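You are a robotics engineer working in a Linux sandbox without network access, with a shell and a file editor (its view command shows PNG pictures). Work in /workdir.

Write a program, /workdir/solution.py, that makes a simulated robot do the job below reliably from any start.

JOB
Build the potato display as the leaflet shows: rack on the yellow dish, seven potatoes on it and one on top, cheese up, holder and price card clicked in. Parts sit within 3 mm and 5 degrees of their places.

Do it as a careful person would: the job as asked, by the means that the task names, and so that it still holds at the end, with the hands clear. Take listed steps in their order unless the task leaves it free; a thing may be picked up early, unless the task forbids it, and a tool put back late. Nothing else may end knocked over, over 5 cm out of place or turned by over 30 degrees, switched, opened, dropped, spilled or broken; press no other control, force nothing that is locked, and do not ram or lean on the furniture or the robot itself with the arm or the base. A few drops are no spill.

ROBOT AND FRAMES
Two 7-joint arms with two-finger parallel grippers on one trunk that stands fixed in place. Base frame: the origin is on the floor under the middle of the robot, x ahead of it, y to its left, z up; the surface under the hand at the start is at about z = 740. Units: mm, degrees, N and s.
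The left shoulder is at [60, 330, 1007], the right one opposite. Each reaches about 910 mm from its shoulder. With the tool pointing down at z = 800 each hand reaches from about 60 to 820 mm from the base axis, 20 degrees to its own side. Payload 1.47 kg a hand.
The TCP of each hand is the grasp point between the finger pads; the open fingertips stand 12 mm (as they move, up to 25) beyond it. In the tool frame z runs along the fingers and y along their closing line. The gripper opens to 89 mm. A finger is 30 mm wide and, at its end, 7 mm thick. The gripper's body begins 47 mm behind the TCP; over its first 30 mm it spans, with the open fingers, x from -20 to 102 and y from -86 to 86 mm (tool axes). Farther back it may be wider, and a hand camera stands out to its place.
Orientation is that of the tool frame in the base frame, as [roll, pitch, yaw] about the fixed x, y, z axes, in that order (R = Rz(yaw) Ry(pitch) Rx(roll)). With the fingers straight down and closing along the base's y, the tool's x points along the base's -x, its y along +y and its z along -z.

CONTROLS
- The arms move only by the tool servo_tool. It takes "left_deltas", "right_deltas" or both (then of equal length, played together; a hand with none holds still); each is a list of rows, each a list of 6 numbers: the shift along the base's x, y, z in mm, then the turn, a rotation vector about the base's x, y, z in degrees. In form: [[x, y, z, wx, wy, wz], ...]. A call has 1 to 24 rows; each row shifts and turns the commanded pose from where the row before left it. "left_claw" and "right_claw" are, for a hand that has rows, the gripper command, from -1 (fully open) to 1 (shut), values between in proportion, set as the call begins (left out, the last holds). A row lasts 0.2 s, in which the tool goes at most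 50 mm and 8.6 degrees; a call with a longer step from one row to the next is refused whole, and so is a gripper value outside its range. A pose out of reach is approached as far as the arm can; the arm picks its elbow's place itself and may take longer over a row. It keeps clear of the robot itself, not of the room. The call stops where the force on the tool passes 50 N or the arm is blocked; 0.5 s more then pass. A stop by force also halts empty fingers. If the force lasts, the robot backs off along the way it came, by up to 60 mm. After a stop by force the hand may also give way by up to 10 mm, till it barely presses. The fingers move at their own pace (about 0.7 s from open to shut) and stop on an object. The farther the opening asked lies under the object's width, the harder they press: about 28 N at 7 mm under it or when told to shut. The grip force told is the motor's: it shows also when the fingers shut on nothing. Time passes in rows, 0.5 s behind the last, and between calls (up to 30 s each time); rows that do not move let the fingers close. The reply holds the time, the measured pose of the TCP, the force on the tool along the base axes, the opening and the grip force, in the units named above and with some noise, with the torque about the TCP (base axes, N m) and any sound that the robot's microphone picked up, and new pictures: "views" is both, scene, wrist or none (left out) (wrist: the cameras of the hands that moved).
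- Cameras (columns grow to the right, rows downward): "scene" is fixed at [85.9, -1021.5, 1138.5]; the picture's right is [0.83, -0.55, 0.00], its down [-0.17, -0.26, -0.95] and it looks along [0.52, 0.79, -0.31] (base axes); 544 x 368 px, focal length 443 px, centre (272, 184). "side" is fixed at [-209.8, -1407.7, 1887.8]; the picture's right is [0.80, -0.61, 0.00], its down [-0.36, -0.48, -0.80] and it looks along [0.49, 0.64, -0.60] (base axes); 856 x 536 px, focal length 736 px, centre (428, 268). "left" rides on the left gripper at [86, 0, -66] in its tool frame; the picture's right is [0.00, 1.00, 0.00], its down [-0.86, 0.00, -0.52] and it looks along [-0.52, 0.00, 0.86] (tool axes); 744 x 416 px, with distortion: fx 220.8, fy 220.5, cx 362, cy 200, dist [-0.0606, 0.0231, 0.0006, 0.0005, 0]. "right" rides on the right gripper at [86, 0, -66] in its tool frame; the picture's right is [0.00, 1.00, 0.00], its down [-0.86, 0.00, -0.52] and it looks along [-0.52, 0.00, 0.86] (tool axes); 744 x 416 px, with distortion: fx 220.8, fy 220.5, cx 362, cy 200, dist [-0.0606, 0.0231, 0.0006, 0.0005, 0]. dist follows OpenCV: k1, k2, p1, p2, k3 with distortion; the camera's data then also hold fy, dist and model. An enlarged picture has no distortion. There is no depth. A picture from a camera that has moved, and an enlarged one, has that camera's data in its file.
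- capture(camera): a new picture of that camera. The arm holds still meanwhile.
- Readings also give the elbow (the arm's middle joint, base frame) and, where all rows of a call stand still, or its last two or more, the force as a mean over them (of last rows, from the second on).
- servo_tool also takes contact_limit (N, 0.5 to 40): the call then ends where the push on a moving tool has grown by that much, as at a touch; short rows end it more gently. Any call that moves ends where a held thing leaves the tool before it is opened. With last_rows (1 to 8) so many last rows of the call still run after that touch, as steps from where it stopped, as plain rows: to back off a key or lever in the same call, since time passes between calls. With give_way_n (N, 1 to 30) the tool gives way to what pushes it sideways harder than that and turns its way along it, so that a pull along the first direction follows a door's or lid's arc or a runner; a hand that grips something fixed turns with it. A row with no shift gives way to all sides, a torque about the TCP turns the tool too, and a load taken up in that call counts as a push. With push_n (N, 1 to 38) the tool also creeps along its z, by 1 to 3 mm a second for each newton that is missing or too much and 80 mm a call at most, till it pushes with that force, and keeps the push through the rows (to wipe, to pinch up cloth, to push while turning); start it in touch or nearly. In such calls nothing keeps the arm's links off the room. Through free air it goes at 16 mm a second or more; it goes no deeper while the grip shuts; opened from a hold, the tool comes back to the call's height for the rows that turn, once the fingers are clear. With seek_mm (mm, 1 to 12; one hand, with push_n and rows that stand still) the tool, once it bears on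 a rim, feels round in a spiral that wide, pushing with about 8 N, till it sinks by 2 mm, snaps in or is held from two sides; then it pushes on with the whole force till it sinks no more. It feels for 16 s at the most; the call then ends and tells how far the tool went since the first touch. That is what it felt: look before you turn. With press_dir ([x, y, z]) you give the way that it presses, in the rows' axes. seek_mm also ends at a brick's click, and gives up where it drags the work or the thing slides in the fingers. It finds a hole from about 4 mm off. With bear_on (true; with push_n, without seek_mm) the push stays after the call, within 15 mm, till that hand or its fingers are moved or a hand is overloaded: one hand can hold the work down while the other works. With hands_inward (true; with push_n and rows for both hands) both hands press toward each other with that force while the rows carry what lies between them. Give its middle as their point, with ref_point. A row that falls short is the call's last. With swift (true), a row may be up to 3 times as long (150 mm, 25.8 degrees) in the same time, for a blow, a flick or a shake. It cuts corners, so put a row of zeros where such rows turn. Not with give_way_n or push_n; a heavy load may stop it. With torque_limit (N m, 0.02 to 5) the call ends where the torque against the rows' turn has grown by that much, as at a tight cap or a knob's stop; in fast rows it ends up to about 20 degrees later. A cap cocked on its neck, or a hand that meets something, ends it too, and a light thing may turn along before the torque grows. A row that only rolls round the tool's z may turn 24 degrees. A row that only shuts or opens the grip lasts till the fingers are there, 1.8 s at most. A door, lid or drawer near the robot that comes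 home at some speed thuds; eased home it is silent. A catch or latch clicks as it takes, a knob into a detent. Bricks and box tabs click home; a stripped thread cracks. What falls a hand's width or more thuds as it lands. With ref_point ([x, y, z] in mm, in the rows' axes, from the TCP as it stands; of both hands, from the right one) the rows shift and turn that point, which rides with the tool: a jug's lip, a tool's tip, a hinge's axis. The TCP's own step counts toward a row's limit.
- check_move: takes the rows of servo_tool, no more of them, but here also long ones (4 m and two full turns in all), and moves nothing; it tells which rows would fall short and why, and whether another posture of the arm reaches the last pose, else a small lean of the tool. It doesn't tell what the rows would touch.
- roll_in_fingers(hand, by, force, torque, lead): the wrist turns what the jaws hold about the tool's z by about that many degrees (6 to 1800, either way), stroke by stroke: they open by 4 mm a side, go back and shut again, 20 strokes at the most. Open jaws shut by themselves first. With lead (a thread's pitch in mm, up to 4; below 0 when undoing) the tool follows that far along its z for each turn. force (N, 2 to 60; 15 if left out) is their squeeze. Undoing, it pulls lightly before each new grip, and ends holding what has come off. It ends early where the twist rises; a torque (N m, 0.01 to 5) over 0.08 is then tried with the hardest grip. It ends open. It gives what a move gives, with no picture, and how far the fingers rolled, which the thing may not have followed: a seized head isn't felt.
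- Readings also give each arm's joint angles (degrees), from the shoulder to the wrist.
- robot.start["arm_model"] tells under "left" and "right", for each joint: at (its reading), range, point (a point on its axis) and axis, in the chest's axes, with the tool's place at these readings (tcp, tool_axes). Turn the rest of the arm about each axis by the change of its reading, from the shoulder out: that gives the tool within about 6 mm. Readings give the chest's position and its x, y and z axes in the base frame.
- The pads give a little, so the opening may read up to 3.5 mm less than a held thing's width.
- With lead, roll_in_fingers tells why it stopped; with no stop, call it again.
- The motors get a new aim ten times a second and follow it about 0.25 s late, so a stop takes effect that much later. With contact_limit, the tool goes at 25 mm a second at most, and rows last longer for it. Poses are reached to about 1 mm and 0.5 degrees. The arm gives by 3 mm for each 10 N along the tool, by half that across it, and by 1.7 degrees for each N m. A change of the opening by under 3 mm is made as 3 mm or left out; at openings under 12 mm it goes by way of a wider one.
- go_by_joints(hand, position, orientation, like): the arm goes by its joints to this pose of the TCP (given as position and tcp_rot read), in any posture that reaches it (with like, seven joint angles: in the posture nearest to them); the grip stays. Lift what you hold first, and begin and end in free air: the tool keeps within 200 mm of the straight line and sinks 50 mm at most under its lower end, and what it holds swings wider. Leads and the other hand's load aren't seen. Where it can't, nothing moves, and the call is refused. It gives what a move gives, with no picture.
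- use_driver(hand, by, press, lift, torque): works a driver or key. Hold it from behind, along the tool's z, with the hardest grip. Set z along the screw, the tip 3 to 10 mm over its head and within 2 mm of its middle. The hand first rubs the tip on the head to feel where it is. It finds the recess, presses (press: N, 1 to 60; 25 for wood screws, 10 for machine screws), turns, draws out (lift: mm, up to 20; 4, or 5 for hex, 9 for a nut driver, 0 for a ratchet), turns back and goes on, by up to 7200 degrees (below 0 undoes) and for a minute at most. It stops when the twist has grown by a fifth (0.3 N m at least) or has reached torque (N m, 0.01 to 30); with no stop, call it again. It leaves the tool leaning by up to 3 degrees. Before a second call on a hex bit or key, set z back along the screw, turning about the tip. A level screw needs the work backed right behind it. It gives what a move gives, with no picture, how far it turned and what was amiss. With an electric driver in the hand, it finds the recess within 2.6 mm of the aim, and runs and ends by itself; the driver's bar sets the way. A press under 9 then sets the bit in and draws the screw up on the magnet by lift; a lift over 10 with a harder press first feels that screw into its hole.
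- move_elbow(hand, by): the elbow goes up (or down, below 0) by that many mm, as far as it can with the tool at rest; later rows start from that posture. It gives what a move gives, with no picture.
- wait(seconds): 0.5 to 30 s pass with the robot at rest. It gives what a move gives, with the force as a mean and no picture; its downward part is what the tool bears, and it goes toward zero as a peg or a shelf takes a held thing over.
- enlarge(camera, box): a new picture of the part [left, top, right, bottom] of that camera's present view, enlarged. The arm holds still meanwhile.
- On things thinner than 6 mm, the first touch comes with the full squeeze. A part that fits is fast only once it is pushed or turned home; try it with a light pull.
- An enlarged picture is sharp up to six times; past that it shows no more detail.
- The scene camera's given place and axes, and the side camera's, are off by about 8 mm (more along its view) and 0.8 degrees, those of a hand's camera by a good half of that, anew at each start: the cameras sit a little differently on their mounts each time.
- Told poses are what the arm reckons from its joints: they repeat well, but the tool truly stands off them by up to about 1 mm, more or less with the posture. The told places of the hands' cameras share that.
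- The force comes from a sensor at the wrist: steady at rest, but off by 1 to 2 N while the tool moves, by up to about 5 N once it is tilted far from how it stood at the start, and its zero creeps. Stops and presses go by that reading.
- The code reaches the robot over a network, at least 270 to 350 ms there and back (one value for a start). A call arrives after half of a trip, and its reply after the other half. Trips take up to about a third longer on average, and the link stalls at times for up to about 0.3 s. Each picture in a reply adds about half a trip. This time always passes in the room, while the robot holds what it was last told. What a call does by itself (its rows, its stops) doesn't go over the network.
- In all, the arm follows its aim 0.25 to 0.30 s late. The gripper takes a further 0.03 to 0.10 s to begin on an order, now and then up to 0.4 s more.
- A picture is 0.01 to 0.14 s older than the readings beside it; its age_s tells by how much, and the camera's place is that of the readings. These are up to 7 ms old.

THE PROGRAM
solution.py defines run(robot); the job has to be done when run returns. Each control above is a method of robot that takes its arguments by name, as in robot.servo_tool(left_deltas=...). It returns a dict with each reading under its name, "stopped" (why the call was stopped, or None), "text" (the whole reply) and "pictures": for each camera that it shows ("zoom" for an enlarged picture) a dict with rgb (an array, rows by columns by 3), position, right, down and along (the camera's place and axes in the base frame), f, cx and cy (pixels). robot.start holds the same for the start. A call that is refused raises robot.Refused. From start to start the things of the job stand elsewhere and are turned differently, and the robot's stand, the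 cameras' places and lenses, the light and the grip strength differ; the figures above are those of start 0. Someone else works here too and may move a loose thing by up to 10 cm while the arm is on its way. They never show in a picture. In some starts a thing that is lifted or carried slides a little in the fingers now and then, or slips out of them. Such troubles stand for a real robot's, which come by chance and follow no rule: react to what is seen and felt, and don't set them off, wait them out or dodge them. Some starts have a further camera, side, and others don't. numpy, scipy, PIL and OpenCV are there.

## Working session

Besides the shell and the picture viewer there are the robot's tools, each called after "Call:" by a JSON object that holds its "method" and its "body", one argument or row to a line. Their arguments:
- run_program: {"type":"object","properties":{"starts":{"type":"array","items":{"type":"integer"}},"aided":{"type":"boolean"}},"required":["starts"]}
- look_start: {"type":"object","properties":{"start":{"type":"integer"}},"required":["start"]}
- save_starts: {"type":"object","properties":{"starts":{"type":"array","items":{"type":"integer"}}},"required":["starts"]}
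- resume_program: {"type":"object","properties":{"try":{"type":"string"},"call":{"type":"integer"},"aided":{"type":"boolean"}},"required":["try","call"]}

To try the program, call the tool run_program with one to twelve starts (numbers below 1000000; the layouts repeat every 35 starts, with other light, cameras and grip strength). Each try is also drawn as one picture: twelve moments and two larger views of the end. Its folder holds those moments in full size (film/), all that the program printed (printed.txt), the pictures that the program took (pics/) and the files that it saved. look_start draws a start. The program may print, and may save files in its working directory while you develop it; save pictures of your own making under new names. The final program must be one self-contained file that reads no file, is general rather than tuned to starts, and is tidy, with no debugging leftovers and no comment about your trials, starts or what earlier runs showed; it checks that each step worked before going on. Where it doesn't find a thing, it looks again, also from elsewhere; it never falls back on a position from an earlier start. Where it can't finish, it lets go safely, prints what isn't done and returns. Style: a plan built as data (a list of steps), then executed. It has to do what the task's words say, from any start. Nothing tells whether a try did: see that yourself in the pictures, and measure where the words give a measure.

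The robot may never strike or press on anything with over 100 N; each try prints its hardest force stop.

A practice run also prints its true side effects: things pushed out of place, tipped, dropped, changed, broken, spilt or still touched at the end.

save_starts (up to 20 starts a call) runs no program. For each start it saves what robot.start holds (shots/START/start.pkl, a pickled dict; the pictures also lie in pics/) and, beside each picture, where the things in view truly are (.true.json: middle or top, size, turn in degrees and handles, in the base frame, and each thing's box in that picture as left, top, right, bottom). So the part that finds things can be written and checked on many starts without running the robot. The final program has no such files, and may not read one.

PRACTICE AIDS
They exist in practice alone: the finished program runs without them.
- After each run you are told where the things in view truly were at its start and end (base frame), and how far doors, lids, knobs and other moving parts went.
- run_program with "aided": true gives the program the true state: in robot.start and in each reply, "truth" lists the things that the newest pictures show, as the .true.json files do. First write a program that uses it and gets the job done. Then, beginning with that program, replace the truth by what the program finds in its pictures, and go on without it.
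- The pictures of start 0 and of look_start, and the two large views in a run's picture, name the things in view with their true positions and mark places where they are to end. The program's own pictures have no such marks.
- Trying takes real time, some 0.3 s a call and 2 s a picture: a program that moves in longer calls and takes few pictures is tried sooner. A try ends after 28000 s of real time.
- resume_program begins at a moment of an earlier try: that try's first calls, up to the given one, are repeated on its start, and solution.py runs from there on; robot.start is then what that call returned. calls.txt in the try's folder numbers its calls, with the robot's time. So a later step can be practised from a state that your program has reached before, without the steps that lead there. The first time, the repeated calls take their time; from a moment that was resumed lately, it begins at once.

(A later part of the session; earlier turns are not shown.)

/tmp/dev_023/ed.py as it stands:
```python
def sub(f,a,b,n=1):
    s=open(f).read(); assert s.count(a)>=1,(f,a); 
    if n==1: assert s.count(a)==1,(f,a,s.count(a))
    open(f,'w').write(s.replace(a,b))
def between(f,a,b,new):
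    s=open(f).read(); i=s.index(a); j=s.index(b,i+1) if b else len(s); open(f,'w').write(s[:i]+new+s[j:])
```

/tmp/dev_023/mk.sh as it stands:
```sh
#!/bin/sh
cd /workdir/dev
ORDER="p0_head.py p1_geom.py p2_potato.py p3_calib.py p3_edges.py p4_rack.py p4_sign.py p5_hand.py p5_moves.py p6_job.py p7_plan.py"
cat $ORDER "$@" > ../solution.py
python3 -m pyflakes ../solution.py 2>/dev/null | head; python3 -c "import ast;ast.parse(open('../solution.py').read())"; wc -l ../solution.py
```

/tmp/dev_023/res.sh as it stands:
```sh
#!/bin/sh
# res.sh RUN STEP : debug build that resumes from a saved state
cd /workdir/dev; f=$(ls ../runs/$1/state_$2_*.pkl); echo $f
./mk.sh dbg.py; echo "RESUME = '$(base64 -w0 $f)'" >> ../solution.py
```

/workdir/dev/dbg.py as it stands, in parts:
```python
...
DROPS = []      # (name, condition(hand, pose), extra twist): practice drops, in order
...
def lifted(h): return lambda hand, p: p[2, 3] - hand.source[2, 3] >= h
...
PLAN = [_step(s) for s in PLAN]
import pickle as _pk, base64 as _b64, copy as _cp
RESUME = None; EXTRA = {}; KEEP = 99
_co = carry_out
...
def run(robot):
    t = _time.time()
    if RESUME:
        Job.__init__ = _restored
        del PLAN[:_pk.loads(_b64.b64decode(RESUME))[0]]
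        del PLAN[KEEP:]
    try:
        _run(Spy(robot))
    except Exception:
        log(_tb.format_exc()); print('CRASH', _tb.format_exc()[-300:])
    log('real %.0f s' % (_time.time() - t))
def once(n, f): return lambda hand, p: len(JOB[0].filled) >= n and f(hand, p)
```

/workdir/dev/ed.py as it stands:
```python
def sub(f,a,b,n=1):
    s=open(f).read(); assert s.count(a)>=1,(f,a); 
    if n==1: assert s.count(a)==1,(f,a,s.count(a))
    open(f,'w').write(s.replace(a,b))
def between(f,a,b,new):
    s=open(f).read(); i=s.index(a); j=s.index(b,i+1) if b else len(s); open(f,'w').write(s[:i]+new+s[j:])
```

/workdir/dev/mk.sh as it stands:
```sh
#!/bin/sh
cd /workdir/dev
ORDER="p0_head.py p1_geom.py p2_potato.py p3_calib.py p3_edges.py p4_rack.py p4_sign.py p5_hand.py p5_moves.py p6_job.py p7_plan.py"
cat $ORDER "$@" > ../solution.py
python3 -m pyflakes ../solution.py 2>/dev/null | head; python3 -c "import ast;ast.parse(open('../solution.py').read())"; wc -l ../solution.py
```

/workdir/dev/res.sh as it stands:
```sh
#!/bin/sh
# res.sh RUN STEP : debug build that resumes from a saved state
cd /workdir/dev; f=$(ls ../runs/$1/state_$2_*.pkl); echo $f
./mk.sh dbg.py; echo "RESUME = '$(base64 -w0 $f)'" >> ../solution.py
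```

```bash
cd /workdir/dev; cat > /tmp/e.py <<'EOF'
from ed import *
sub('dbg.py', "del PLAN[:_pk.loads(_b64.b64decode(RESUME))[0]]", "del PLAN[:_pk.loads(_b64.b64decode(RESUME))[0] + SHIFT]")
sub('dbg.py', "KEEP = 99", "KEEP = 99; SHIFT = 0")
EOF
./py /tmp/e.py; ls ../runs/023_start72/state* ../runs/023_start78/state* | xargs -n1 basename | tr '\n' ' '; ./res.sh 023_start72 18; echo "EXTRA = dict(clutter=[]); SHIFT = 1; KEEP = 1" >> ../solution.py
```

```text
state_00_call0.pkl state_01_call29.pkl state_02_call59.pkl state_03_call78.pkl state_04_call144.pkl state_05_call164.pkl state_06_call205.pkl state_07_call246.pkl state_08_call287.pkl state_09_call345.pkl state_10_call497.pkl state_11_call641.pkl state_12_call819.pkl state_13_call824.pkl state_14_call829.pkl state_15_call834.pkl state_16_call839.pkl state_17_call844.pkl state_18_call849.pkl state_22_call1552.pkl state_23_call1564.pkl state_24_call1576.pkl state_00_call0.pkl state_01_call29.pkl state_02_call58.pkl state_03_call68.pkl state_04_call166.pkl state_05_call186.pkl state_06_call363.pkl state_07_call404.pkl state_08_call445.pkl state_09_call487.pkl state_22_call766.pkl state_23_call778.pkl state_24_call778.pkl ../runs/023_start72/state_18_call849.pkl
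1892 ../solution.py
```

Call:
{"method": "resume_program", "body": {
  "try": "023_start72",
  "call": 849,
  "aided": true
}}

```text
start 72: the program ran to its end; ended at 1468 s after 118 calls; force stops 0; side effects: none; picture: runs/024_start72/film.png
truly, at the start (base frame, mm): square yellow dish middle [684.0, -232.0, 776.0], turned -93.0 degrees; potato rack middle [586.0, -554.0, 765.0], turned 159.0 degrees; cheese potato middle [521.0, -10.0, 764.0], turned -178.0 degrees; cheese potato middle [523.0, 76.0, 764.0], turned 175.0 degrees; cheese potato middle [522.0, 159.0, 764.0], turned 0.0 degrees; cheese potato middle [620.0, -11.0, 764.0], turned 179.0 degrees; cheese potato middle [619.0, 72.0, 764.0], turned -5.0 degrees; cheese potato middle [622.0, 161.0, 764.0], turned -176.0 degrees; cheese potato middle [716.0, -16.0, 764.0], turned 3.0 degrees; cheese potato middle [719.0, 73.0, 764.0], turned 177.0 degrees; card holder middle [857.0, -487.0, 811.0], turned -102.0 degrees; cheese potato price card middle [834.0, -599.0, 781.0], turned -102.0 degrees; uncapped kale pouch middle [607.0, 350.0, 806.0], turned -87.0 degrees; dark baking tray middle [620.0, 73.0, 746.0], turned -91.0 degrees; uncapped kale pouch middle [677.0, 350.0, 806.0], turned -92.0 degrees; uncapped carrot pouch middle [607.0, 470.0, 806.0], turned -93.0 degrees
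truly, at the end (base frame, mm): square yellow dish middle [640.0, -228.0, 776.0], turned -93.0 degrees; potato rack middle [639.0, -228.0, 820.0], turned -93.0 degrees; cheese potato middle [704.0, -279.0, 835.0], turned -94.0 degrees; cheese potato middle [711.0, -182.0, 835.0], turned -93.0 degrees; cheese potato middle [638.0, -227.0, 835.0], turned -93.0 degrees; cheese potato middle [633.0, -304.0, 835.0], turned -93.0 degrees; cheese potato middle [565.0, -271.0, 835.0], turned -93.0 degrees; cheese potato middle [571.0, -175.0, 835.0], turned -94.0 degrees; cheese potato middle [642.0, -150.0, 835.0], turned -94.0 degrees; cheese potato middle [637.0, -227.0, 874.0], turned -93.0 degrees; card holder middle [810.0, -465.0, 811.0], turned -124.0 degrees; cheese potato price card middle [743.0, -558.0, 781.0], turned -126.0 degrees; uncapped kale pouch middle [607.0, 350.0, 806.0], turned -87.0 degrees; uncapped carrot pouch middle [607.0, 470.0, 806.0], turned -93.0 degrees; uncapped kale pouch middle [677.0, 350.0, 806.0], turned -92.0 degrees; uncapped carrot pouch middle [677.0, 470.0, 806.0], turned -88.0 degrees
truly, parts that move: pizza box inner wall turns from 90 (shut) to 0 (open) degrees: 0 at the start, 0 to 0 on the way, 0 at the end; pizza box wall top turns from 90 (shut) to 0 (open) degrees: -0 at the start, -0 to -0 on the way, -0 at the end
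The potato display is built.
```

```bash
cd /workdir/runs/024_start72; cut -c1-190 log.txt | head -70
```

```text
ACT potato on top #0 0s R [11, 6, 0, 100, -2, 64, 12] [144, -313, 1292]
    002_fetchpotato_lz see_potato None 0 T(704 -279 835 yaw -94 tilt 0)
    003_fallenpotato_lz see_potato None 0 T(704 -279 835 yaw -94 tilt 0)
    004_fallenpotato_lz see_potato None 0 T(704 -279 835 yaw -94 tilt 0)
    005_fallenpotato_lz see_potato None 0 T(704 -279 835 yaw -94 tilt 0)
    006_fallenpotato_lz see_potato None 0 T(704 -279 835 yaw -94 tilt 0)
    007_fallenpotato_lz see_potato None 0 T(704 -279 835 yaw -94 tilt 0)
    008_fallenpotato_lz see_potato None 0 T(704 -279 835 yaw -94 tilt 0)
    009_fallenpotato_lz see_outline (394.2 119.4 757.0 yaw -3.1 tilt 0.0) 0.58 
    FACEDOWN 009_fallenpotato_lz (394.2 119.4 764.0 yaw 86.9 tilt 175.0) 0.58 T(393 120 760 yaw -175 tilt 180)
    GRIP (394.2 119.4 764.0 yaw 86.9 tilt 175.0) right (0, -20, 86)
    joints #30 1313s left [-13, -34, -1, 132, 2, 73, -14] [399.0, 402.1, 1080.3] None
    joints #49 1355s right [-15, -25, 0, 125, 2, 70, -15] [440.3, -420.9, 1081.0] None
    011_fetchpotato_lz see_potato (533.4 8.6 778.4 yaw 72.2 tilt 42.0) 35 T(522 9 765 yaw 76 tilt 42)
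    012_fallenpotato_lz see_potato None 0 T(704 -279 835 yaw -94 tilt 0)
    013_fallenpotato_lz see_potato (533.3 7.9 779.4 yaw 72.1 tilt 42.1) 34 T(522 9 765 yaw 76 tilt 42)
    GRIP (533.3 7.9 779.4 yaw 72.1 tilt 42.1) right (0, -10, 86)
    014_takepotato_rz see_potato (534.9 8.8 782.4 yaw 72.1 tilt 42.6) 38 T(522 9 765 yaw 76 tilt 42)
    016_fetchpotato_lz see_potato (530.3 4.1 782.3 yaw 75.0 tilt 0.7) 39 T(533 4 764 yaw 75 tilt 0)
    GRIP (530.3 4.1 782.3 yaw 75.0 tilt 0.7) right (0, 0, 65)
    017_takepotato_rz see_potato (531.9 4.2 785.7 yaw 74.8 tilt 0.4) 37 T(533 4 764 yaw 75 tilt 0)
    018_setpotato_rw see_rack (639.7 -228.7 816.4 yaw -93.5 tilt 0.4) 0.82 T(639 -228 820 yaw -93 tilt 0)
    019_setpotato_rz see_potato (640.4 -226.5 943.1 yaw -93.4 tilt 0.7) 32 T(638 -225 921 yaw -93 tilt 1)
    in hand potato [0.1, 0.2, 0.6, -0.4, 0.4, -0.1]
    020_finddish_rz see_dish (640.0 -227.9 812.1 yaw -93.3 tilt 0.0) 0.92 T(640 -228 776 yaw -93 tilt 0)
    020_finddish_rz see_rack (639.3 -227.8 816.0 yaw -93.5 tilt 0.2) 0.79 T(639 -228 820 yaw -93 tilt 0)
    021_potatosits_rz see_potato (638.9 -228.1 896.0 yaw -93.4 tilt 0.2) 39 T(637 -227 874 yaw -93 tilt 0)
    OFF potatosits [0.3, -0.4, -0.5, -0.2, 0.2, 0.0] True
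DONE potato on top #118 1468s
real 82 s
```

```bash
cd /workdir/dev; cat >> dbg.py <<'EOF'
def tumbles(robot_seed, count, first=0):
    g = np.random.default_rng(robot_seed)
    return [('potato', once(n, lifted(g.uniform(45, 110))), [0, 0, 0, *g.uniform(-22, 22, 2), 0]) for n in sorted(g.integers(first, 8, count))]
EOF
./mk.sh dbg.py; cat >> ../solution.py <<'EOF'
del PLAN[20:]
_run3 = run
def run(robot):
    DROPS.extend(tumbles(int(robot.start['left_position'][0] * 10 + robot.start['right_position'][2] * 1000), 4))
    _run3(robot)
EOF
```

```text
1895 ../solution.py
```

Call:
{"method": "run_program", "body": {
  "starts": [113,107,110,116,123,121],
  "aided": true
}}

```text
start 113: the program ran to its end; ended at 1253 s after 831 calls; force stops 0; side effects: none; picture: runs/025_start113/film.png
truly, at the start (base frame, mm): square yellow dish middle [598.0, -212.0, 776.0], turned -90.0 degrees; potato rack middle [537.0, -542.0, 765.0], turned -104.0 degrees; cheese potato middle [443.0, 9.0, 764.0], turned -171.0 degrees; cheese potato middle [434.0, 94.0, 764.0], turned -178.0 degrees; cheese potato middle [422.0, 176.0, 764.0], turned 7.0 degrees; cheese potato middle [541.0, 20.0, 764.0], turned -174.0 degrees; cheese potato middle [529.0, 102.0, 764.0], turned 2.0 degrees; cheese potato middle [521.0, 191.0, 764.0], turned -169.0 degrees; cheese potato middle [636.0, 27.0, 764.0], turned 10.0 degrees; cheese potato middle [628.0, 116.0, 764.0], turned -176.0 degrees; card holder middle [792.0, -497.0, 811.0], turned -98.0 degrees; cheese potato price card middle [776.0, -611.0, 781.0], turned -98.0 degrees; dark baking tray middle [530.0, 103.0, 746.0], turned -84.0 degrees; uncapped kale pouch middle [557.0, 350.0, 806.0], turned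 -87.0 degrees; uncapped kale pouch middle [627.0, 350.0, 806.0], turned -92.0 degrees; uncapped carrot pouch middle [557.0, 470.0, 806.0], turned -93.0 degrees
truly, at the end (base frame, mm): square yellow dish middle [598.0, -212.0, 776.0], turned -90.0 degrees; potato rack middle [598.0, -211.0, 820.0], turned -90.0 degrees; cheese potato middle [665.0, -258.0, 835.0], turned -91.0 degrees; cheese potato middle [597.0, -211.0, 874.0], turned -90.0 degrees; cheese potato middle [526.0, -162.0, 835.0], turned -91.0 degrees; cheese potato middle [667.0, -162.0, 835.0], turned -90.0 degrees; cheese potato middle [596.0, -287.0, 835.0], turned -90.0 degrees; cheese potato middle [596.0, -132.0, 835.0], turned -91.0 degrees; cheese potato middle [596.0, -210.0, 835.0], turned -90.0 degrees; cheese potato middle [525.0, -258.0, 835.0], turned -90.0 degrees; card holder middle [745.0, -482.0, 811.0], turned -114.0 degrees; cheese potato price card middle [696.0, -587.0, 781.0], turned -116.0 degrees; uncapped kale pouch middle [557.0, 350.0, 806.0], turned -87.0 degrees; uncapped carrot pouch middle [557.0, 470.0, 806.0], turned -93.0 degrees; uncapped kale pouch middle [627.0, 350.0, 806.0], turned -92.0 degrees; uncapped carrot pouch middle [627.0, 470.0, 806.0], turned -88.0 degrees
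truly, parts that move: pizza box inner wall turns from 90 (shut) to 0 (open) degrees: 0 at the start, 0 to 0 on the way, 0 at the end; pizza box wall top turns from 90 (shut) to 0 (open) degrees: -0 at the start, -0 to -0 on the way, -0 at the end; pizza box front wall turns from 90 (shut) to 0 (open) degrees: -0 at the start, -0 to -0 on the way, -0 at the end; pizza box left front ear turns from 90 (shut) to 0 (open) degrees: -0 at the start, -0 to -0 on the way, -0 at the end
back left potato on the rack: the right hand was stopped
front left potato on the rack: the right hand was stopped
front left potato on the rack: the right hand was stopped
potato on top: the right hand was stopped
The potato display is built.

start 107: the program ran to its end; ended at 1459 s after 944 calls; force stops 0; side effects: none; picture: runs/025_start107/film.png
truly, at the start (base frame, mm): square yellow dish middle [684.0, -232.0, 776.0], turned -93.0 degrees; potato rack middle [586.0, -554.0, 765.0], turned 159.0 degrees; cheese potato middle [521.0, -10.0, 764.0], turned -178.0 degrees; cheese potato middle [523.0, 76.0, 764.0], turned 175.0 degrees; cheese potato middle [522.0, 159.0, 764.0], turned 0.0 degrees; cheese potato middle [620.0, -11.0, 764.0], turned 179.0 degrees; cheese potato middle [619.0, 72.0, 764.0], turned -5.0 degrees; cheese potato middle [622.0, 161.0, 764.0], turned -176.0 degrees; cheese potato middle [716.0, -16.0, 764.0], turned 3.0 degrees; cheese potato middle [719.0, 73.0, 764.0], turned 177.0 degrees; card holder middle [857.0, -487.0, 811.0], turned -102.0 degrees; cheese potato price card middle [834.0, -599.0, 781.0], turned -102.0 degrees; dark baking tray middle [620.0, 73.0, 746.0], turned -91.0 degrees; uncapped kale pouch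 middle [607.0, 350.0, 806.0], turned -87.0 degrees; uncapped kale pouch middle [677.0, 350.0, 806.0], turned -92.0 degrees
truly, at the end (base frame, mm): square yellow dish middle [641.0, -229.0, 776.0], turned -94.0 degrees; potato rack middle [642.0, -229.0, 820.0], turned -94.0 degrees; cheese potato middle [567.0, -272.0, 835.0], turned -94.0 degrees; cheese potato middle [575.0, -175.0, 835.0], turned -94.0 degrees; cheese potato middle [645.0, -151.0, 835.0], turned -94.0 degrees; cheese potato middle [707.0, -281.0, 835.0], turned -95.0 degrees; cheese potato middle [714.0, -186.0, 835.0], turned -94.0 degrees; cheese potato middle [640.0, -229.0, 874.0], turned -94.0 degrees; cheese potato middle [634.0, -306.0, 835.0], turned -94.0 degrees; cheese potato middle [640.0, -227.0, 835.0], turned -94.0 degrees; card holder middle [812.0, -466.0, 811.0], turned -125.0 degrees; cheese potato price card middle [743.0, -559.0, 781.0], turned -126.0 degrees; uncapped kale pouch middle [607.0, 350.0, 806.0], turned -87.0 degrees; uncapped carrot pouch middle [607.0, 470.0, 806.0], turned -93.0 degrees; uncapped kale pouch middle [677.0, 350.0, 806.0], turned -92.0 degrees; uncapped carrot pouch middle [677.0, 470.0, 806.0], turned -88.0 degrees
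truly, parts that move: pizza box inner wall turns from 90 (shut) to 0 (open) degrees: 0 at the start, 0 to 0 on the way, 0 at the end; pizza box wall top turns from 90 (shut) to 0 (open) degrees: -0 at the start, -0 to -0 on the way, -0 at the end
back right potato on the rack: the right hand was stopped
back left potato on the rack: the right hand was stopped
middle potato on the rack: the left hand was stopped
front right potato on the rack: the right hand was stopped
The potato display is built.

start 110: the program ran to its end; ended at 1229 s after 835 calls; force stops 0; side effects: none; picture: runs/025_start110/film.png
truly, at the start (base frame, mm): square yellow dish middle [607.0, -158.0, 776.0], turned -85.0 degrees; potato rack middle [537.0, -483.0, 765.0], turned 26.0 degrees; cheese potato middle [449.0, 87.0, 764.0], turned 177.0 degrees; cheese potato middle [457.0, 172.0, 764.0], turned 170.0 degrees; cheese potato middle [463.0, 255.0, 764.0], turned -5.0 degrees; cheese potato middle [546.0, 77.0, 764.0], turned 174.0 degrees; cheese potato middle [552.0, 160.0, 764.0], turned -10.0 degrees; cheese potato middle [563.0, 248.0, 764.0], turned 179.0 degrees; cheese potato middle [641.0, 64.0, 764.0], turned -2.0 degrees; cheese potato middle [652.0, 153.0, 764.0], turned 172.0 degrees; card holder middle [802.0, -420.0, 811.0], turned -65.0 degrees; cheese potato price card middle [850.0, -524.0, 781.0], turned -65.0 degrees; uncapped kale pouch middle [557.0, 400.0, 806.0], turned -87.0 degrees; dark baking tray middle [553.0, 161.0, 746.0], turned -96.0 degrees; uncapped kale pouch middle [627.0, 400.0, 806.0], turned -92.0 degrees; uncapped kale pouch middle [697.0, 400.0, 806.0], turned -89.0 degrees
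truly, at the end (base frame, mm): square yellow dish middle [607.0, -158.0, 776.0], turned -85.0 degrees; potato rack middle [607.0, -158.0, 820.0], turned -85.0 degrees; cheese potato middle [539.0, -211.0, 835.0], turned -85.0 degrees; cheese potato middle [532.0, -114.0, 835.0], turned -85.0 degrees; cheese potato middle [605.0, -156.0, 835.0], turned -85.0 degrees; cheese potato middle [678.0, -199.0, 835.0], turned -85.0 degrees; cheese potato middle [671.0, -104.0, 835.0], turned -85.0 degrees; cheese potato middle [598.0, -80.0, 835.0], turned -85.0 degrees; cheese potato middle [612.0, -234.0, 835.0], turned -85.0 degrees; cheese potato middle [605.0, -156.0, 874.0], turned -85.0 degrees; card holder middle [719.0, -424.0, 811.0], turned -107.0 degrees; cheese potato price card middle [685.0, -534.0, 781.0], turned -107.0 degrees; uncapped kale pouch middle [557.0, 400.0, 806.0], turned -87.0 degrees; uncapped carrot pouch middle [557.0, 520.0, 806.0], turned -93.0 degrees; uncapped kale pouch middle [627.0, 400.0, 806.0], turned -92.0 degrees; uncapped carrot pouch middle [627.0, 520.0, 806.0], turned -88.0 degrees
back right potato on the rack: the right hand was stopped
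left potato on the rack: the left hand was stopped
left potato on the rack: the potato is not where it was
left potato on the rack: the right hand was stopped
potato on top: the right hand was stopped
potato on top: the right hand was stopped
The potato display is built.

start 116: the program ran to its end; ended at 991 s after 635 calls; force stops 0; side effects: none; picture: runs/025_start116/film.png
truly, at the start (base frame, mm): square yellow dish middle [579.0, -114.0, 776.0], turned -85.0 degrees; potato rack middle [507.0, -452.0, 765.0], turned -56.0 degrees; cheese potato middle [507.0, 120.0, 764.0], turned -176.0 degrees; cheese potato middle [506.0, 206.0, 764.0], turned 177.0 degrees; cheese potato middle [503.0, 288.0, 764.0], turned 2.0 degrees; cheese potato middle [605.0, 121.0, 764.0], turned -179.0 degrees; cheese potato middle [602.0, 203.0, 764.0], turned -3.0 degrees; cheese potato middle [603.0, 293.0, 764.0], turned -174.0 degrees; cheese potato middle [701.0, 118.0, 764.0], turned 5.0 degrees; cheese potato middle [702.0, 208.0, 764.0], turned 179.0 degrees; card holder middle [823.0, -383.0, 811.0], turned -63.0 degrees; cheese potato price card middle [876.0, -485.0, 781.0], turned -63.0 degrees; uncapped kale pouch middle [557.0, 450.0, 806.0], turned -87.0 degrees; dark baking tray middle [603.0, 205.0, 746.0], turned -89.0 degrees; uncapped kale pouch middle [627.0, 450.0, 806.0], turned -92.0 degrees; uncapped kale pouch middle [697.0, 450.0, 806.0], turned -89.0 degrees
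truly, at the end (base frame, mm): square yellow dish middle [579.0, -114.0, 776.0], turned -85.0 degrees; potato rack middle [578.0, -115.0, 820.0], turned -85.0 degrees; cheese potato middle [510.0, 140.0, 764.0], turned 157.0 degrees; cheese potato middle [506.0, 206.0, 764.0], turned 176.0 degrees; cheese potato middle [365.0, 115.0, 761.0], turned -75.0 degrees; cheese potato middle [650.0, -156.0, 835.0], turned -85.0 degrees; cheese potato middle [642.0, -60.0, 835.0], turned -85.0 degrees; cheese potato middle [410.0, 274.0, 762.0], turned -147.0 degrees; cheese potato middle [659.0, 104.0, 772.0], turned 62.0 degrees; cheese potato middle [703.0, 211.0, 764.0], turned 179.0 degrees; card holder middle [743.0, -392.0, 811.0], turned -104.0 degrees; cheese potato price card middle [714.0, -503.0, 781.0], turned -106.0 degrees; uncapped kale pouch middle [557.0, 450.0, 806.0], turned -87.0 degrees; uncapped carrot pouch middle [557.0, 570.0, 806.0], turned -93.0 degrees; uncapped kale pouch middle [627.0, 450.0, 806.0], turned -92.0 degrees; uncapped carrot pouch middle [627.0, 570.0, 806.0], turned -88.0 degrees
truly, parts that move: pizza box inner wall turns from 90 (shut) to 0 (open) degrees: 0 at the start, 0 to 0 on the way, 0 at the end
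back right potato on the rack: the right hand was stopped
right potato on the rack: the right hand was stopped
right potato on the rack: the left hand was stopped
right potato on the rack: the right hand was stopped
right potato on the rack: there is no free spot
right potato on the rack: there is no free spot
right potato on the rack: there is no free spot
Not done: right potato on the rack; middle potato on the rack; left potato on the rack; front right potato on the rack; front left potato on the rack; back right potato still in place; back left potato still in place; right potato still in place; middle potato still in place; left potato still in place; front right potato still in place; potato on top

start 123: the program ran to its end; ended at 1498 s after 962 calls; force stops 0; side effects: none; picture: runs/025_start123/film.png
truly, at the start (base frame, mm): square yellow dish middle [597.0, -293.0, 776.0], turned 177.0 degrees; potato rack middle [592.0, -632.0, 765.0], turned 46.0 degrees; cheese potato middle [452.0, -73.0, 764.0], turned -178.0 degrees; cheese potato middle [453.0, 13.0, 764.0], turned 175.0 degrees; cheese potato middle [452.0, 96.0, 764.0], turned 0.0 degrees; cheese potato middle [550.0, -74.0, 764.0], turned 179.0 degrees; cheese potato middle [549.0, 8.0, 764.0], turned -5.0 degrees; cheese potato middle [552.0, 98.0, 764.0], turned -176.0 degrees; cheese potato middle [646.0, -79.0, 764.0], turned 3.0 degrees; cheese potato middle [649.0, 10.0, 764.0], turned 177.0 degrees; card holder middle [839.0, -455.0, 811.0], turned -104.0 degrees; cheese potato price card middle [813.0, -567.0, 781.0], turned -104.0 degrees; dark baking tray middle [550.0, 10.0, 746.0], turned -91.0 degrees; uncapped kale pouch middle [557.0, 300.0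, 806.0], turned -87.0 degrees; uncapped kale pouch middle [627.0, 300.0, 806.0], turned -92.0 degrees; uncapped kale pouch middle [697.0, 300.0, 806.0], turned -89.0 degrees
truly, at the end (base frame, mm): square yellow dish middle [597.0, -293.0, 776.0], turned 177.0 degrees; potato rack middle [596.0, -292.0, 820.0], turned -93.0 degrees; cheese potato middle [662.0, -343.0, 835.0], turned -93.0 degrees; cheese potato middle [667.0, -247.0, 835.0], turned -93.0 degrees; cheese potato middle [527.0, -239.0, 835.0], turned -93.0 degrees; cheese potato middle [522.0, -336.0, 835.0], turned -93.0 degrees; cheese potato middle [591.0, -369.0, 835.0], turned -93.0 degrees; cheese potato middle [594.0, -292.0, 874.0], turned -93.0 degrees; cheese potato middle [594.0, -291.0, 835.0], turned -93.0 degrees; cheese potato middle [599.0, -215.0, 835.0], turned -93.0 degrees; card holder middle [804.0, -441.0, 811.0], turned -120.0 degrees; cheese potato price card middle [745.0, -539.0, 781.0], turned -121.0 degrees; uncapped carrot pouch middle [557.0, 420.0, 806.0], turned -93.0 degrees; uncapped kale pouch middle [557.0, 300.0, 806.0], turned -87.0 degrees; uncapped carrot pouch middle [627.0, 420.0, 806.0], turned -88.0 degrees; uncapped kale pouch middle [627.0, 300.0, 806.0], turned -92.0 degrees
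truly, parts that move: pizza box inner wall turns from 90 (shut) to 0 (open) degrees: 0 at the start, 0 to 0 on the way, 0 at the end
right potato on the rack: the right hand was stopped
right potato on the rack: the right hand was stopped
left potato on the rack: the right hand was stopped
front right potato on the rack: the right hand was stopped
front left potato on the rack: the potato is not where it was
potato on top: the right hand was stopped
The potato display is built.

start 121: the program ran to its end; ended at 1305 s after 876 calls; force stops 0; side effects: none; picture: runs/025_start121/film.png
truly, at the start (base frame, mm): square yellow dish middle [529.0, -212.0, 776.0], turned 167.0 degrees; potato rack middle [512.0, -542.0, 765.0], turned -73.0 degrees; cheese potato middle [434.0, 68.0, 764.0], turned 175.0 degrees; cheese potato middle [446.0, 153.0, 764.0], turned 168.0 degrees; cheese potato middle [455.0, 236.0, 764.0], turned -7.0 degrees; cheese potato middle [532.0, 55.0, 764.0], turned 172.0 degrees; cheese potato middle [540.0, 138.0, 764.0], turned -12.0 degrees; cheese potato middle [554.0, 226.0, 764.0], turned 177.0 degrees; cheese potato middle [627.0, 39.0, 764.0], turned -4.0 degrees; cheese potato middle [640.0, 128.0, 764.0], turned 170.0 degrees; card holder middle [821.0, -385.0, 811.0], turned -68.0 degrees; cheese potato price card middle [865.0, -492.0, 781.0], turned -68.0 degrees; dark baking tray middle [542.0, 139.0, 746.0], turned -98.0 degrees; uncapped kale pouch middle [557.0, 400.0, 806.0], turned -87.0 degrees; uncapped kale pouch middle [627.0, 400.0, 806.0], turned -92.0 degrees; uncapped kale pouch middle [697.0, 400.0, 806.0], turned -89.0 degrees
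truly, at the end (base frame, mm): square yellow dish middle [529.0, -212.0, 776.0], turned 167.0 degrees; potato rack middle [529.0, -212.0, 820.0], turned -103.0 degrees; cheese potato middle [585.0, -272.0, 835.0], turned -103.0 degrees; cheese potato middle [607.0, -178.0, 835.0], turned -103.0 degrees; cheese potato middle [528.0, -210.0, 874.0], turned -103.0 degrees; cheese potato middle [471.0, -147.0, 835.0], turned -103.0 degrees; cheese potato middle [449.0, -241.0, 835.0], turned -103.0 degrees; cheese potato middle [546.0, -135.0, 835.0], turned -103.0 degrees; cheese potato middle [510.0, -285.0, 835.0], turned -103.0 degrees; cheese potato middle [528.0, -210.0, 835.0], turned -103.0 degrees; card holder middle [745.0, -389.0, 811.0], turned -109.0 degrees; cheese potato price card middle [712.0, -499.0, 781.0], turned -107.0 degrees; uncapped kale pouch middle [557.0, 400.0, 806.0], turned -87.0 degrees; uncapped carrot pouch middle [557.0, 520.0, 806.0], turned -93.0 degrees; uncapped kale pouch middle [627.0, 400.0, 806.0], turned -92.0 degrees; uncapped carrot pouch middle [627.0, 520.0, 806.0], turned -88.0 degrees
truly, parts that move: pizza box inner wall turns from 90 (shut) to 0 (open) degrees: 0 at the start, 0 to 0 on the way, 0 at the end
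back left potato on the rack: the right hand was stopped
middle potato on the rack: the left hand was stopped
front right potato on the rack: the right hand was stopped
potato on top: the right hand was stopped
The potato display is built.
```

```bash
cd /workdir/dev; ls; cat mk.sh; wc -l p*.py; cat p0_head.py p1_geom.py
```

```text
align.py
base0.py
bundle.npz
bundle.py
dbg.py
e1.py
e2.py
e3.py
e4.py
e5.py
e6.py
e7.py
e8.py
ed.py
hist.py
kin.py
leaf.py
leafH0.npy
leaf_rect.png
lib.py
mk.sh
model.npy
motion0.py
p0_head.py
p1_geom.py
p2_potato.py
p3_calib.py
p3_edges.py
p4_rack.py
p4_sign.py
p5_hand.py
p5_moves.py
p6_job.py
p7_plan.py
py
reach.py
rep.py
res.sh
specks.txt
spk.py
t2.py
t3.py
t4.py
t5.py
t6.py
t7.py
t8.py
t9.py
t_geo.py
t_plan.py
t_pot.py
t_rack.py
t_rack2.py
t_sign.py
util.py
#!/bin/sh
cd /workdir/dev
ORDER="p0_head.py p1_geom.py p2_potato.py p3_calib.py p3_edges.py p4_rack.py p4_sign.py p5_hand.py p5_moves.py p6_job.py p7_plan.py"
cat $ORDER "$@" > ../solution.py
python3 -m pyflakes ../solution.py 2>/dev/null | head; python3 -c "import ast;ast.parse(open('../solution.py').read())"; wc -l ../solution.py
   57 p0_head.py
  108 p1_geom.py
  120 p2_potato.py
   12 p3_calib.py
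  148 p3_edges.py
  123 p4_rack.py
   75 p4_sign.py
  226 p5_hand.py
   88 p5_moves.py
  661 p6_job.py
   49 p7_plan.py
 1667 total
import collections
import contextlib
import itertools

import cv2
import numpy as np
from numpy.linalg import inv, norm
from scipy.ndimage import gaussian_filter1d
from scipy.optimize import least_squares
from scipy.spatial import cKDTree
from scipy.spatial.transform import Rotation

SPECKS = np.array([
    (-29.10, -10.43, 1.13), (-26.98, 4.61, -0.56), (-26.58, 1.42, -0.73), (-25.06, 10.02, -0.39),
    (-23.79, -14.21, -0.33), (-22.75, 10.89, -1.10), (-19.91, 16.21, 0.17), (-19.79, -10.53, -1.53),
    (-17.23, 1.25, -0.74), (-15.44, -18.29, -0.93), (-14.97, 5.33, -0.46), (-12.78, 13.59, -1.05),
    (-11.20, -21.28, 0.15), (-11.20, 17.04, 0.01), (-10.70, 3.22, -0.03), (-6.97, 11.25, -0.71),
    (-6.20, 7.87, 0.52), (-5.82, -12.51, -0.35), (-5.22, 12.42, -0.90), (-4.94, -7.53, 0.06),
    (-4.85, 10.79, -0.65), (-2.39, 18.46, -0.55), (-0.99, 16.00, -1.09), (-0.22, 13.31, -0.98),
    (3.14, -12.67, 0.07), (5.49, 18.26, -0.58), (6.74, -20.35, 0.75), (8.40, -6.05, 0.48),
    (10.96, 1.68, 0.94), (11.10, -1.01, 0.80), (11.66, -9.02, 0.01), (13.59, 11.51, -0.50),
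    (15.22, -5.07, 0.64), (15.99, 2.47, 0.85), (18.25, 7.62, 0.10), (18.57, -6.66, 0.48),
    (20.98, -9.88, 1.74), (23.60, -6.00, 1.64), (27.82, 0.50, 1.50),
])

POTATO_GRIP, POTATO_HALF, POTATO_Z = (-0.7, -1.6, -5), (33.5, 26.5), 785
FREE_SPOTS = [(-88, -75), (-88, 0), (0, -75), (-215, -60), (-215, 40), (0, 0)]
PLACES = {'back right': (48, 70, 40.5), 'back left': (-48, 70, 40.5), 'right': (77, 0, 40.5), 'middle': (0, 0, 40.5),
          'left': (-77, 0, 40.5), 'front right': (48, -70, 40.5), 'front left': (-48, -70, 40.5), 'top': (0, 0, 80.5)}

TABLE_MIDDLE, TABLE_HALF = (600, -200), (420, 660)
DISH_HALF, SQUARENESS, RIM_Z = 135, 3.2, 811
RACK_HALF, PITCH, RACK_Z = 117.5, 235 / 19, 760
SOCKET = np.array([0, 108, 24])
BLOCK, BLOCK_Z = ((-115, -22, -28), (115, 22, 0)), 768
BAR = (-48.5, -4.5, 115), (48.5, 4.5, 131)
STEM = (-6, -1.5, 0), (6, 1.5, 115)
CARD = (-45, -1, 0), (45, 1, 70)

SHOULDERS = {'left': (60, 330, 1007), 'right': (60, -330, 1007)}
WRIST = (76, 247)
HAND_BALLS = [(0, 55, -55, 32), (0, -55, -55, 32), (0, 0, -70, 40), (86, 0, -66, 25), (-35, 0, -115, 32),
              (0, 0, -150, 42), (0, 0, -200, 42), (0, 0, -260, 45)]
CAMERA_CORNERS = [(102, -25, -47), (102, 25, -47)]
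RACK_BALLS = [(117, 0, 15, 22), (-117, 0, 15, 22), (0, 108, 15, 12)]
SIGN_BALLS = [(x, 108, z, 8) for x in (-45, 0, 45) for z in (120, 155, 185)]
REACH, EASY_REACH = 630, 555
OPEN = 88.7
HOOK_REACH = 112
ATTEMPTS = 6
VIEWPOINTS = [((600, -380, 1220), 26), ((680, -400, 1200), 15), ((580, -540, 1160), 10), ((620, -200, 1200), 20)]
LOOKOUTS = [(540, 150, 1130), (600, 60, 1100), (480, 260, 1130)]
TRAY_VIEWS = [(-45, 0, 430), (-170, -90, 400), (-130, 90, 400)]
CALIBRATION_VIEWS = [(-80, 0, 150, 0), (0, 20, 190, 90), (0, 20, 280, 0), (0, 20, 190, -90), (80, 0, 150, 0)]

AXES = ('x', 'y', 'z', 'roll', 'pitch', 'yaw')
FLAT = ('x', 'y', 'yaw')


# ---------------------------------------------------------------- geometry

def turn(axis, degrees):
    return cv2.Rodrigues(np.radians(degrees) * np.eye(3)['xyz'.index(axis)])[0]


def frame(axes=np.eye(3), origin=(0, 0, 0)):
    pose = np.eye(4)
    pose[:3, :3], pose[:3, 3] = axes, origin
    return pose


def level(x, y, z, yaw=0):
    """An upright pose."""
    return frame(turn('z', yaw), (x, y, z))


def twist(values):
    """The pose given by three shifts and a rotation vector."""
    return frame(Rotation.from_rotvec(values[3:], degrees=True).as_matrix(), values[:3])


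def shifted(pose, x=0, y=0, z=0):
    """The pose moved along the base's axes."""
    return level(x, y, z) @ pose


def apply(pose, points):
    return np.asarray(points, float) @ pose[:3, :3].T + pose[:3, 3]


def wrap(angle, period=360):
    return (angle + period / 2) % period - period / 2


def yaw_of(pose):
    return np.degrees(np.arctan2(pose[1, 0] - pose[0, 1], pose[0, 0] + pose[1, 1]))


def tilt_of(pose):
    return np.degrees(np.arccos(np.clip(pose[2, 2], -1, 1)))


def upright(pose, z=None):
    return level(pose[0, 3], pose[1, 3], pose[2, 3] if z is None else z, yaw_of(pose))


def apart(a, b):
    """Level distance between two poses."""
    return norm(a[:2, 3] - b[:2, 3])


def angle_between(a, b):
    return np.degrees(Rotation.from_matrix(a[:3, :3].T @ b[:3, :3]).magnitude())


def line(start, end, count):
    return np.linspace(start, end, count)


class View:
    """A picture and the place of its camera."""

    def __init__(self, picture, mount=np.eye(4)):
        self.rgb = np.asarray(picture['rgb'])[..., :3].astype(np.float32)
        axes = np.array([picture['right'], picture['down'], picture['along']], float).T
        self.told = frame(Rotation.from_matrix(axes).as_matrix(), picture['position'])
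        self.pose = self.told @ mount
        self.focal = np.array([picture['f'], picture.get('fy') or picture['f']], float)
        self.centre = np.array([picture['cx'], picture['cy']], float) - 0.5
        self.lens = np.zeros(5) if picture.get('dist') is None else np.array(picture['dist'], float)

    def project(self, points, camera=None):
        local = apply(inv(self.pose if camera is None else camera), points)
        depth = np.maximum(local[..., 2], 1e-3)
        x, y = np.clip(local[..., 0] / depth, -9, 9), np.clip(local[..., 1] / depth, -9, 9)
        k1, k2, p1, p2, k3 = self.lens
        r2 = x * x + y * y
        gain = 1 + r2 * (k1 + r2 * (k2 + r2 * k3))
        bent = [x * gain + 2 * p1 * x * y + p2 * (r2 + 2 * x * x), y * gain + p1 * (r2 + 2 * y * y) + 2 * p2 * x * y]
        return np.stack(bent, -1) * self.focal + self.centre

    def rays(self, pixels):
        plain = ((np.asarray(pixels, float) - self.centre) / self.focal).reshape(-1, 1, 2)
        plain = cv2.undistortPointsIter(plain, np.eye(3), self.lens, None, None, (3, 30, 1e-8))
        return np.c_[plain.reshape(-1, 2), np.ones(len(plain))] @ self.pose[:3, :3].T

    def on_plane(self, rays, plane):
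        """Where rays from the camera meet the x-y plane of a pose, in that pose's axes."""
        eye, rays = apply(inv(plane), self.pose[:3, 3]), rays @ plane[:3, :3]
        return eye[:2] - rays[:, :2] * eye[2] / rays[:, 2:]

    def scale(self, point):
        """Pixels to the millimetre at a point."""
        return self.focal[0] / max(apply(inv(self.pose), point)[2], 20)

    def sample(self, image, points):
        """The image's values at a 2-D array of points; NaN outside the picture."""
        pixels = np.clip(self.project(points), -9, 9999).astype(np.float32)
        return cv2.remap(image.astype(np.float32), pixels, None, cv2.INTER_LINEAR, borderValue=(np.nan,) * 4)

    def plan(self, image, plane, half, step):
        """The image redrawn on a plane: rows along its x, columns along its y."""
        x, y = (np.arange(-h, h + step / 2, step) for h in half)
        grid = np.stack([*np.meshgrid(x, y, indexing='ij'), np.zeros((len(x), len(y)))], -1)
        return self.sample(image, apply(plane, grid))
```

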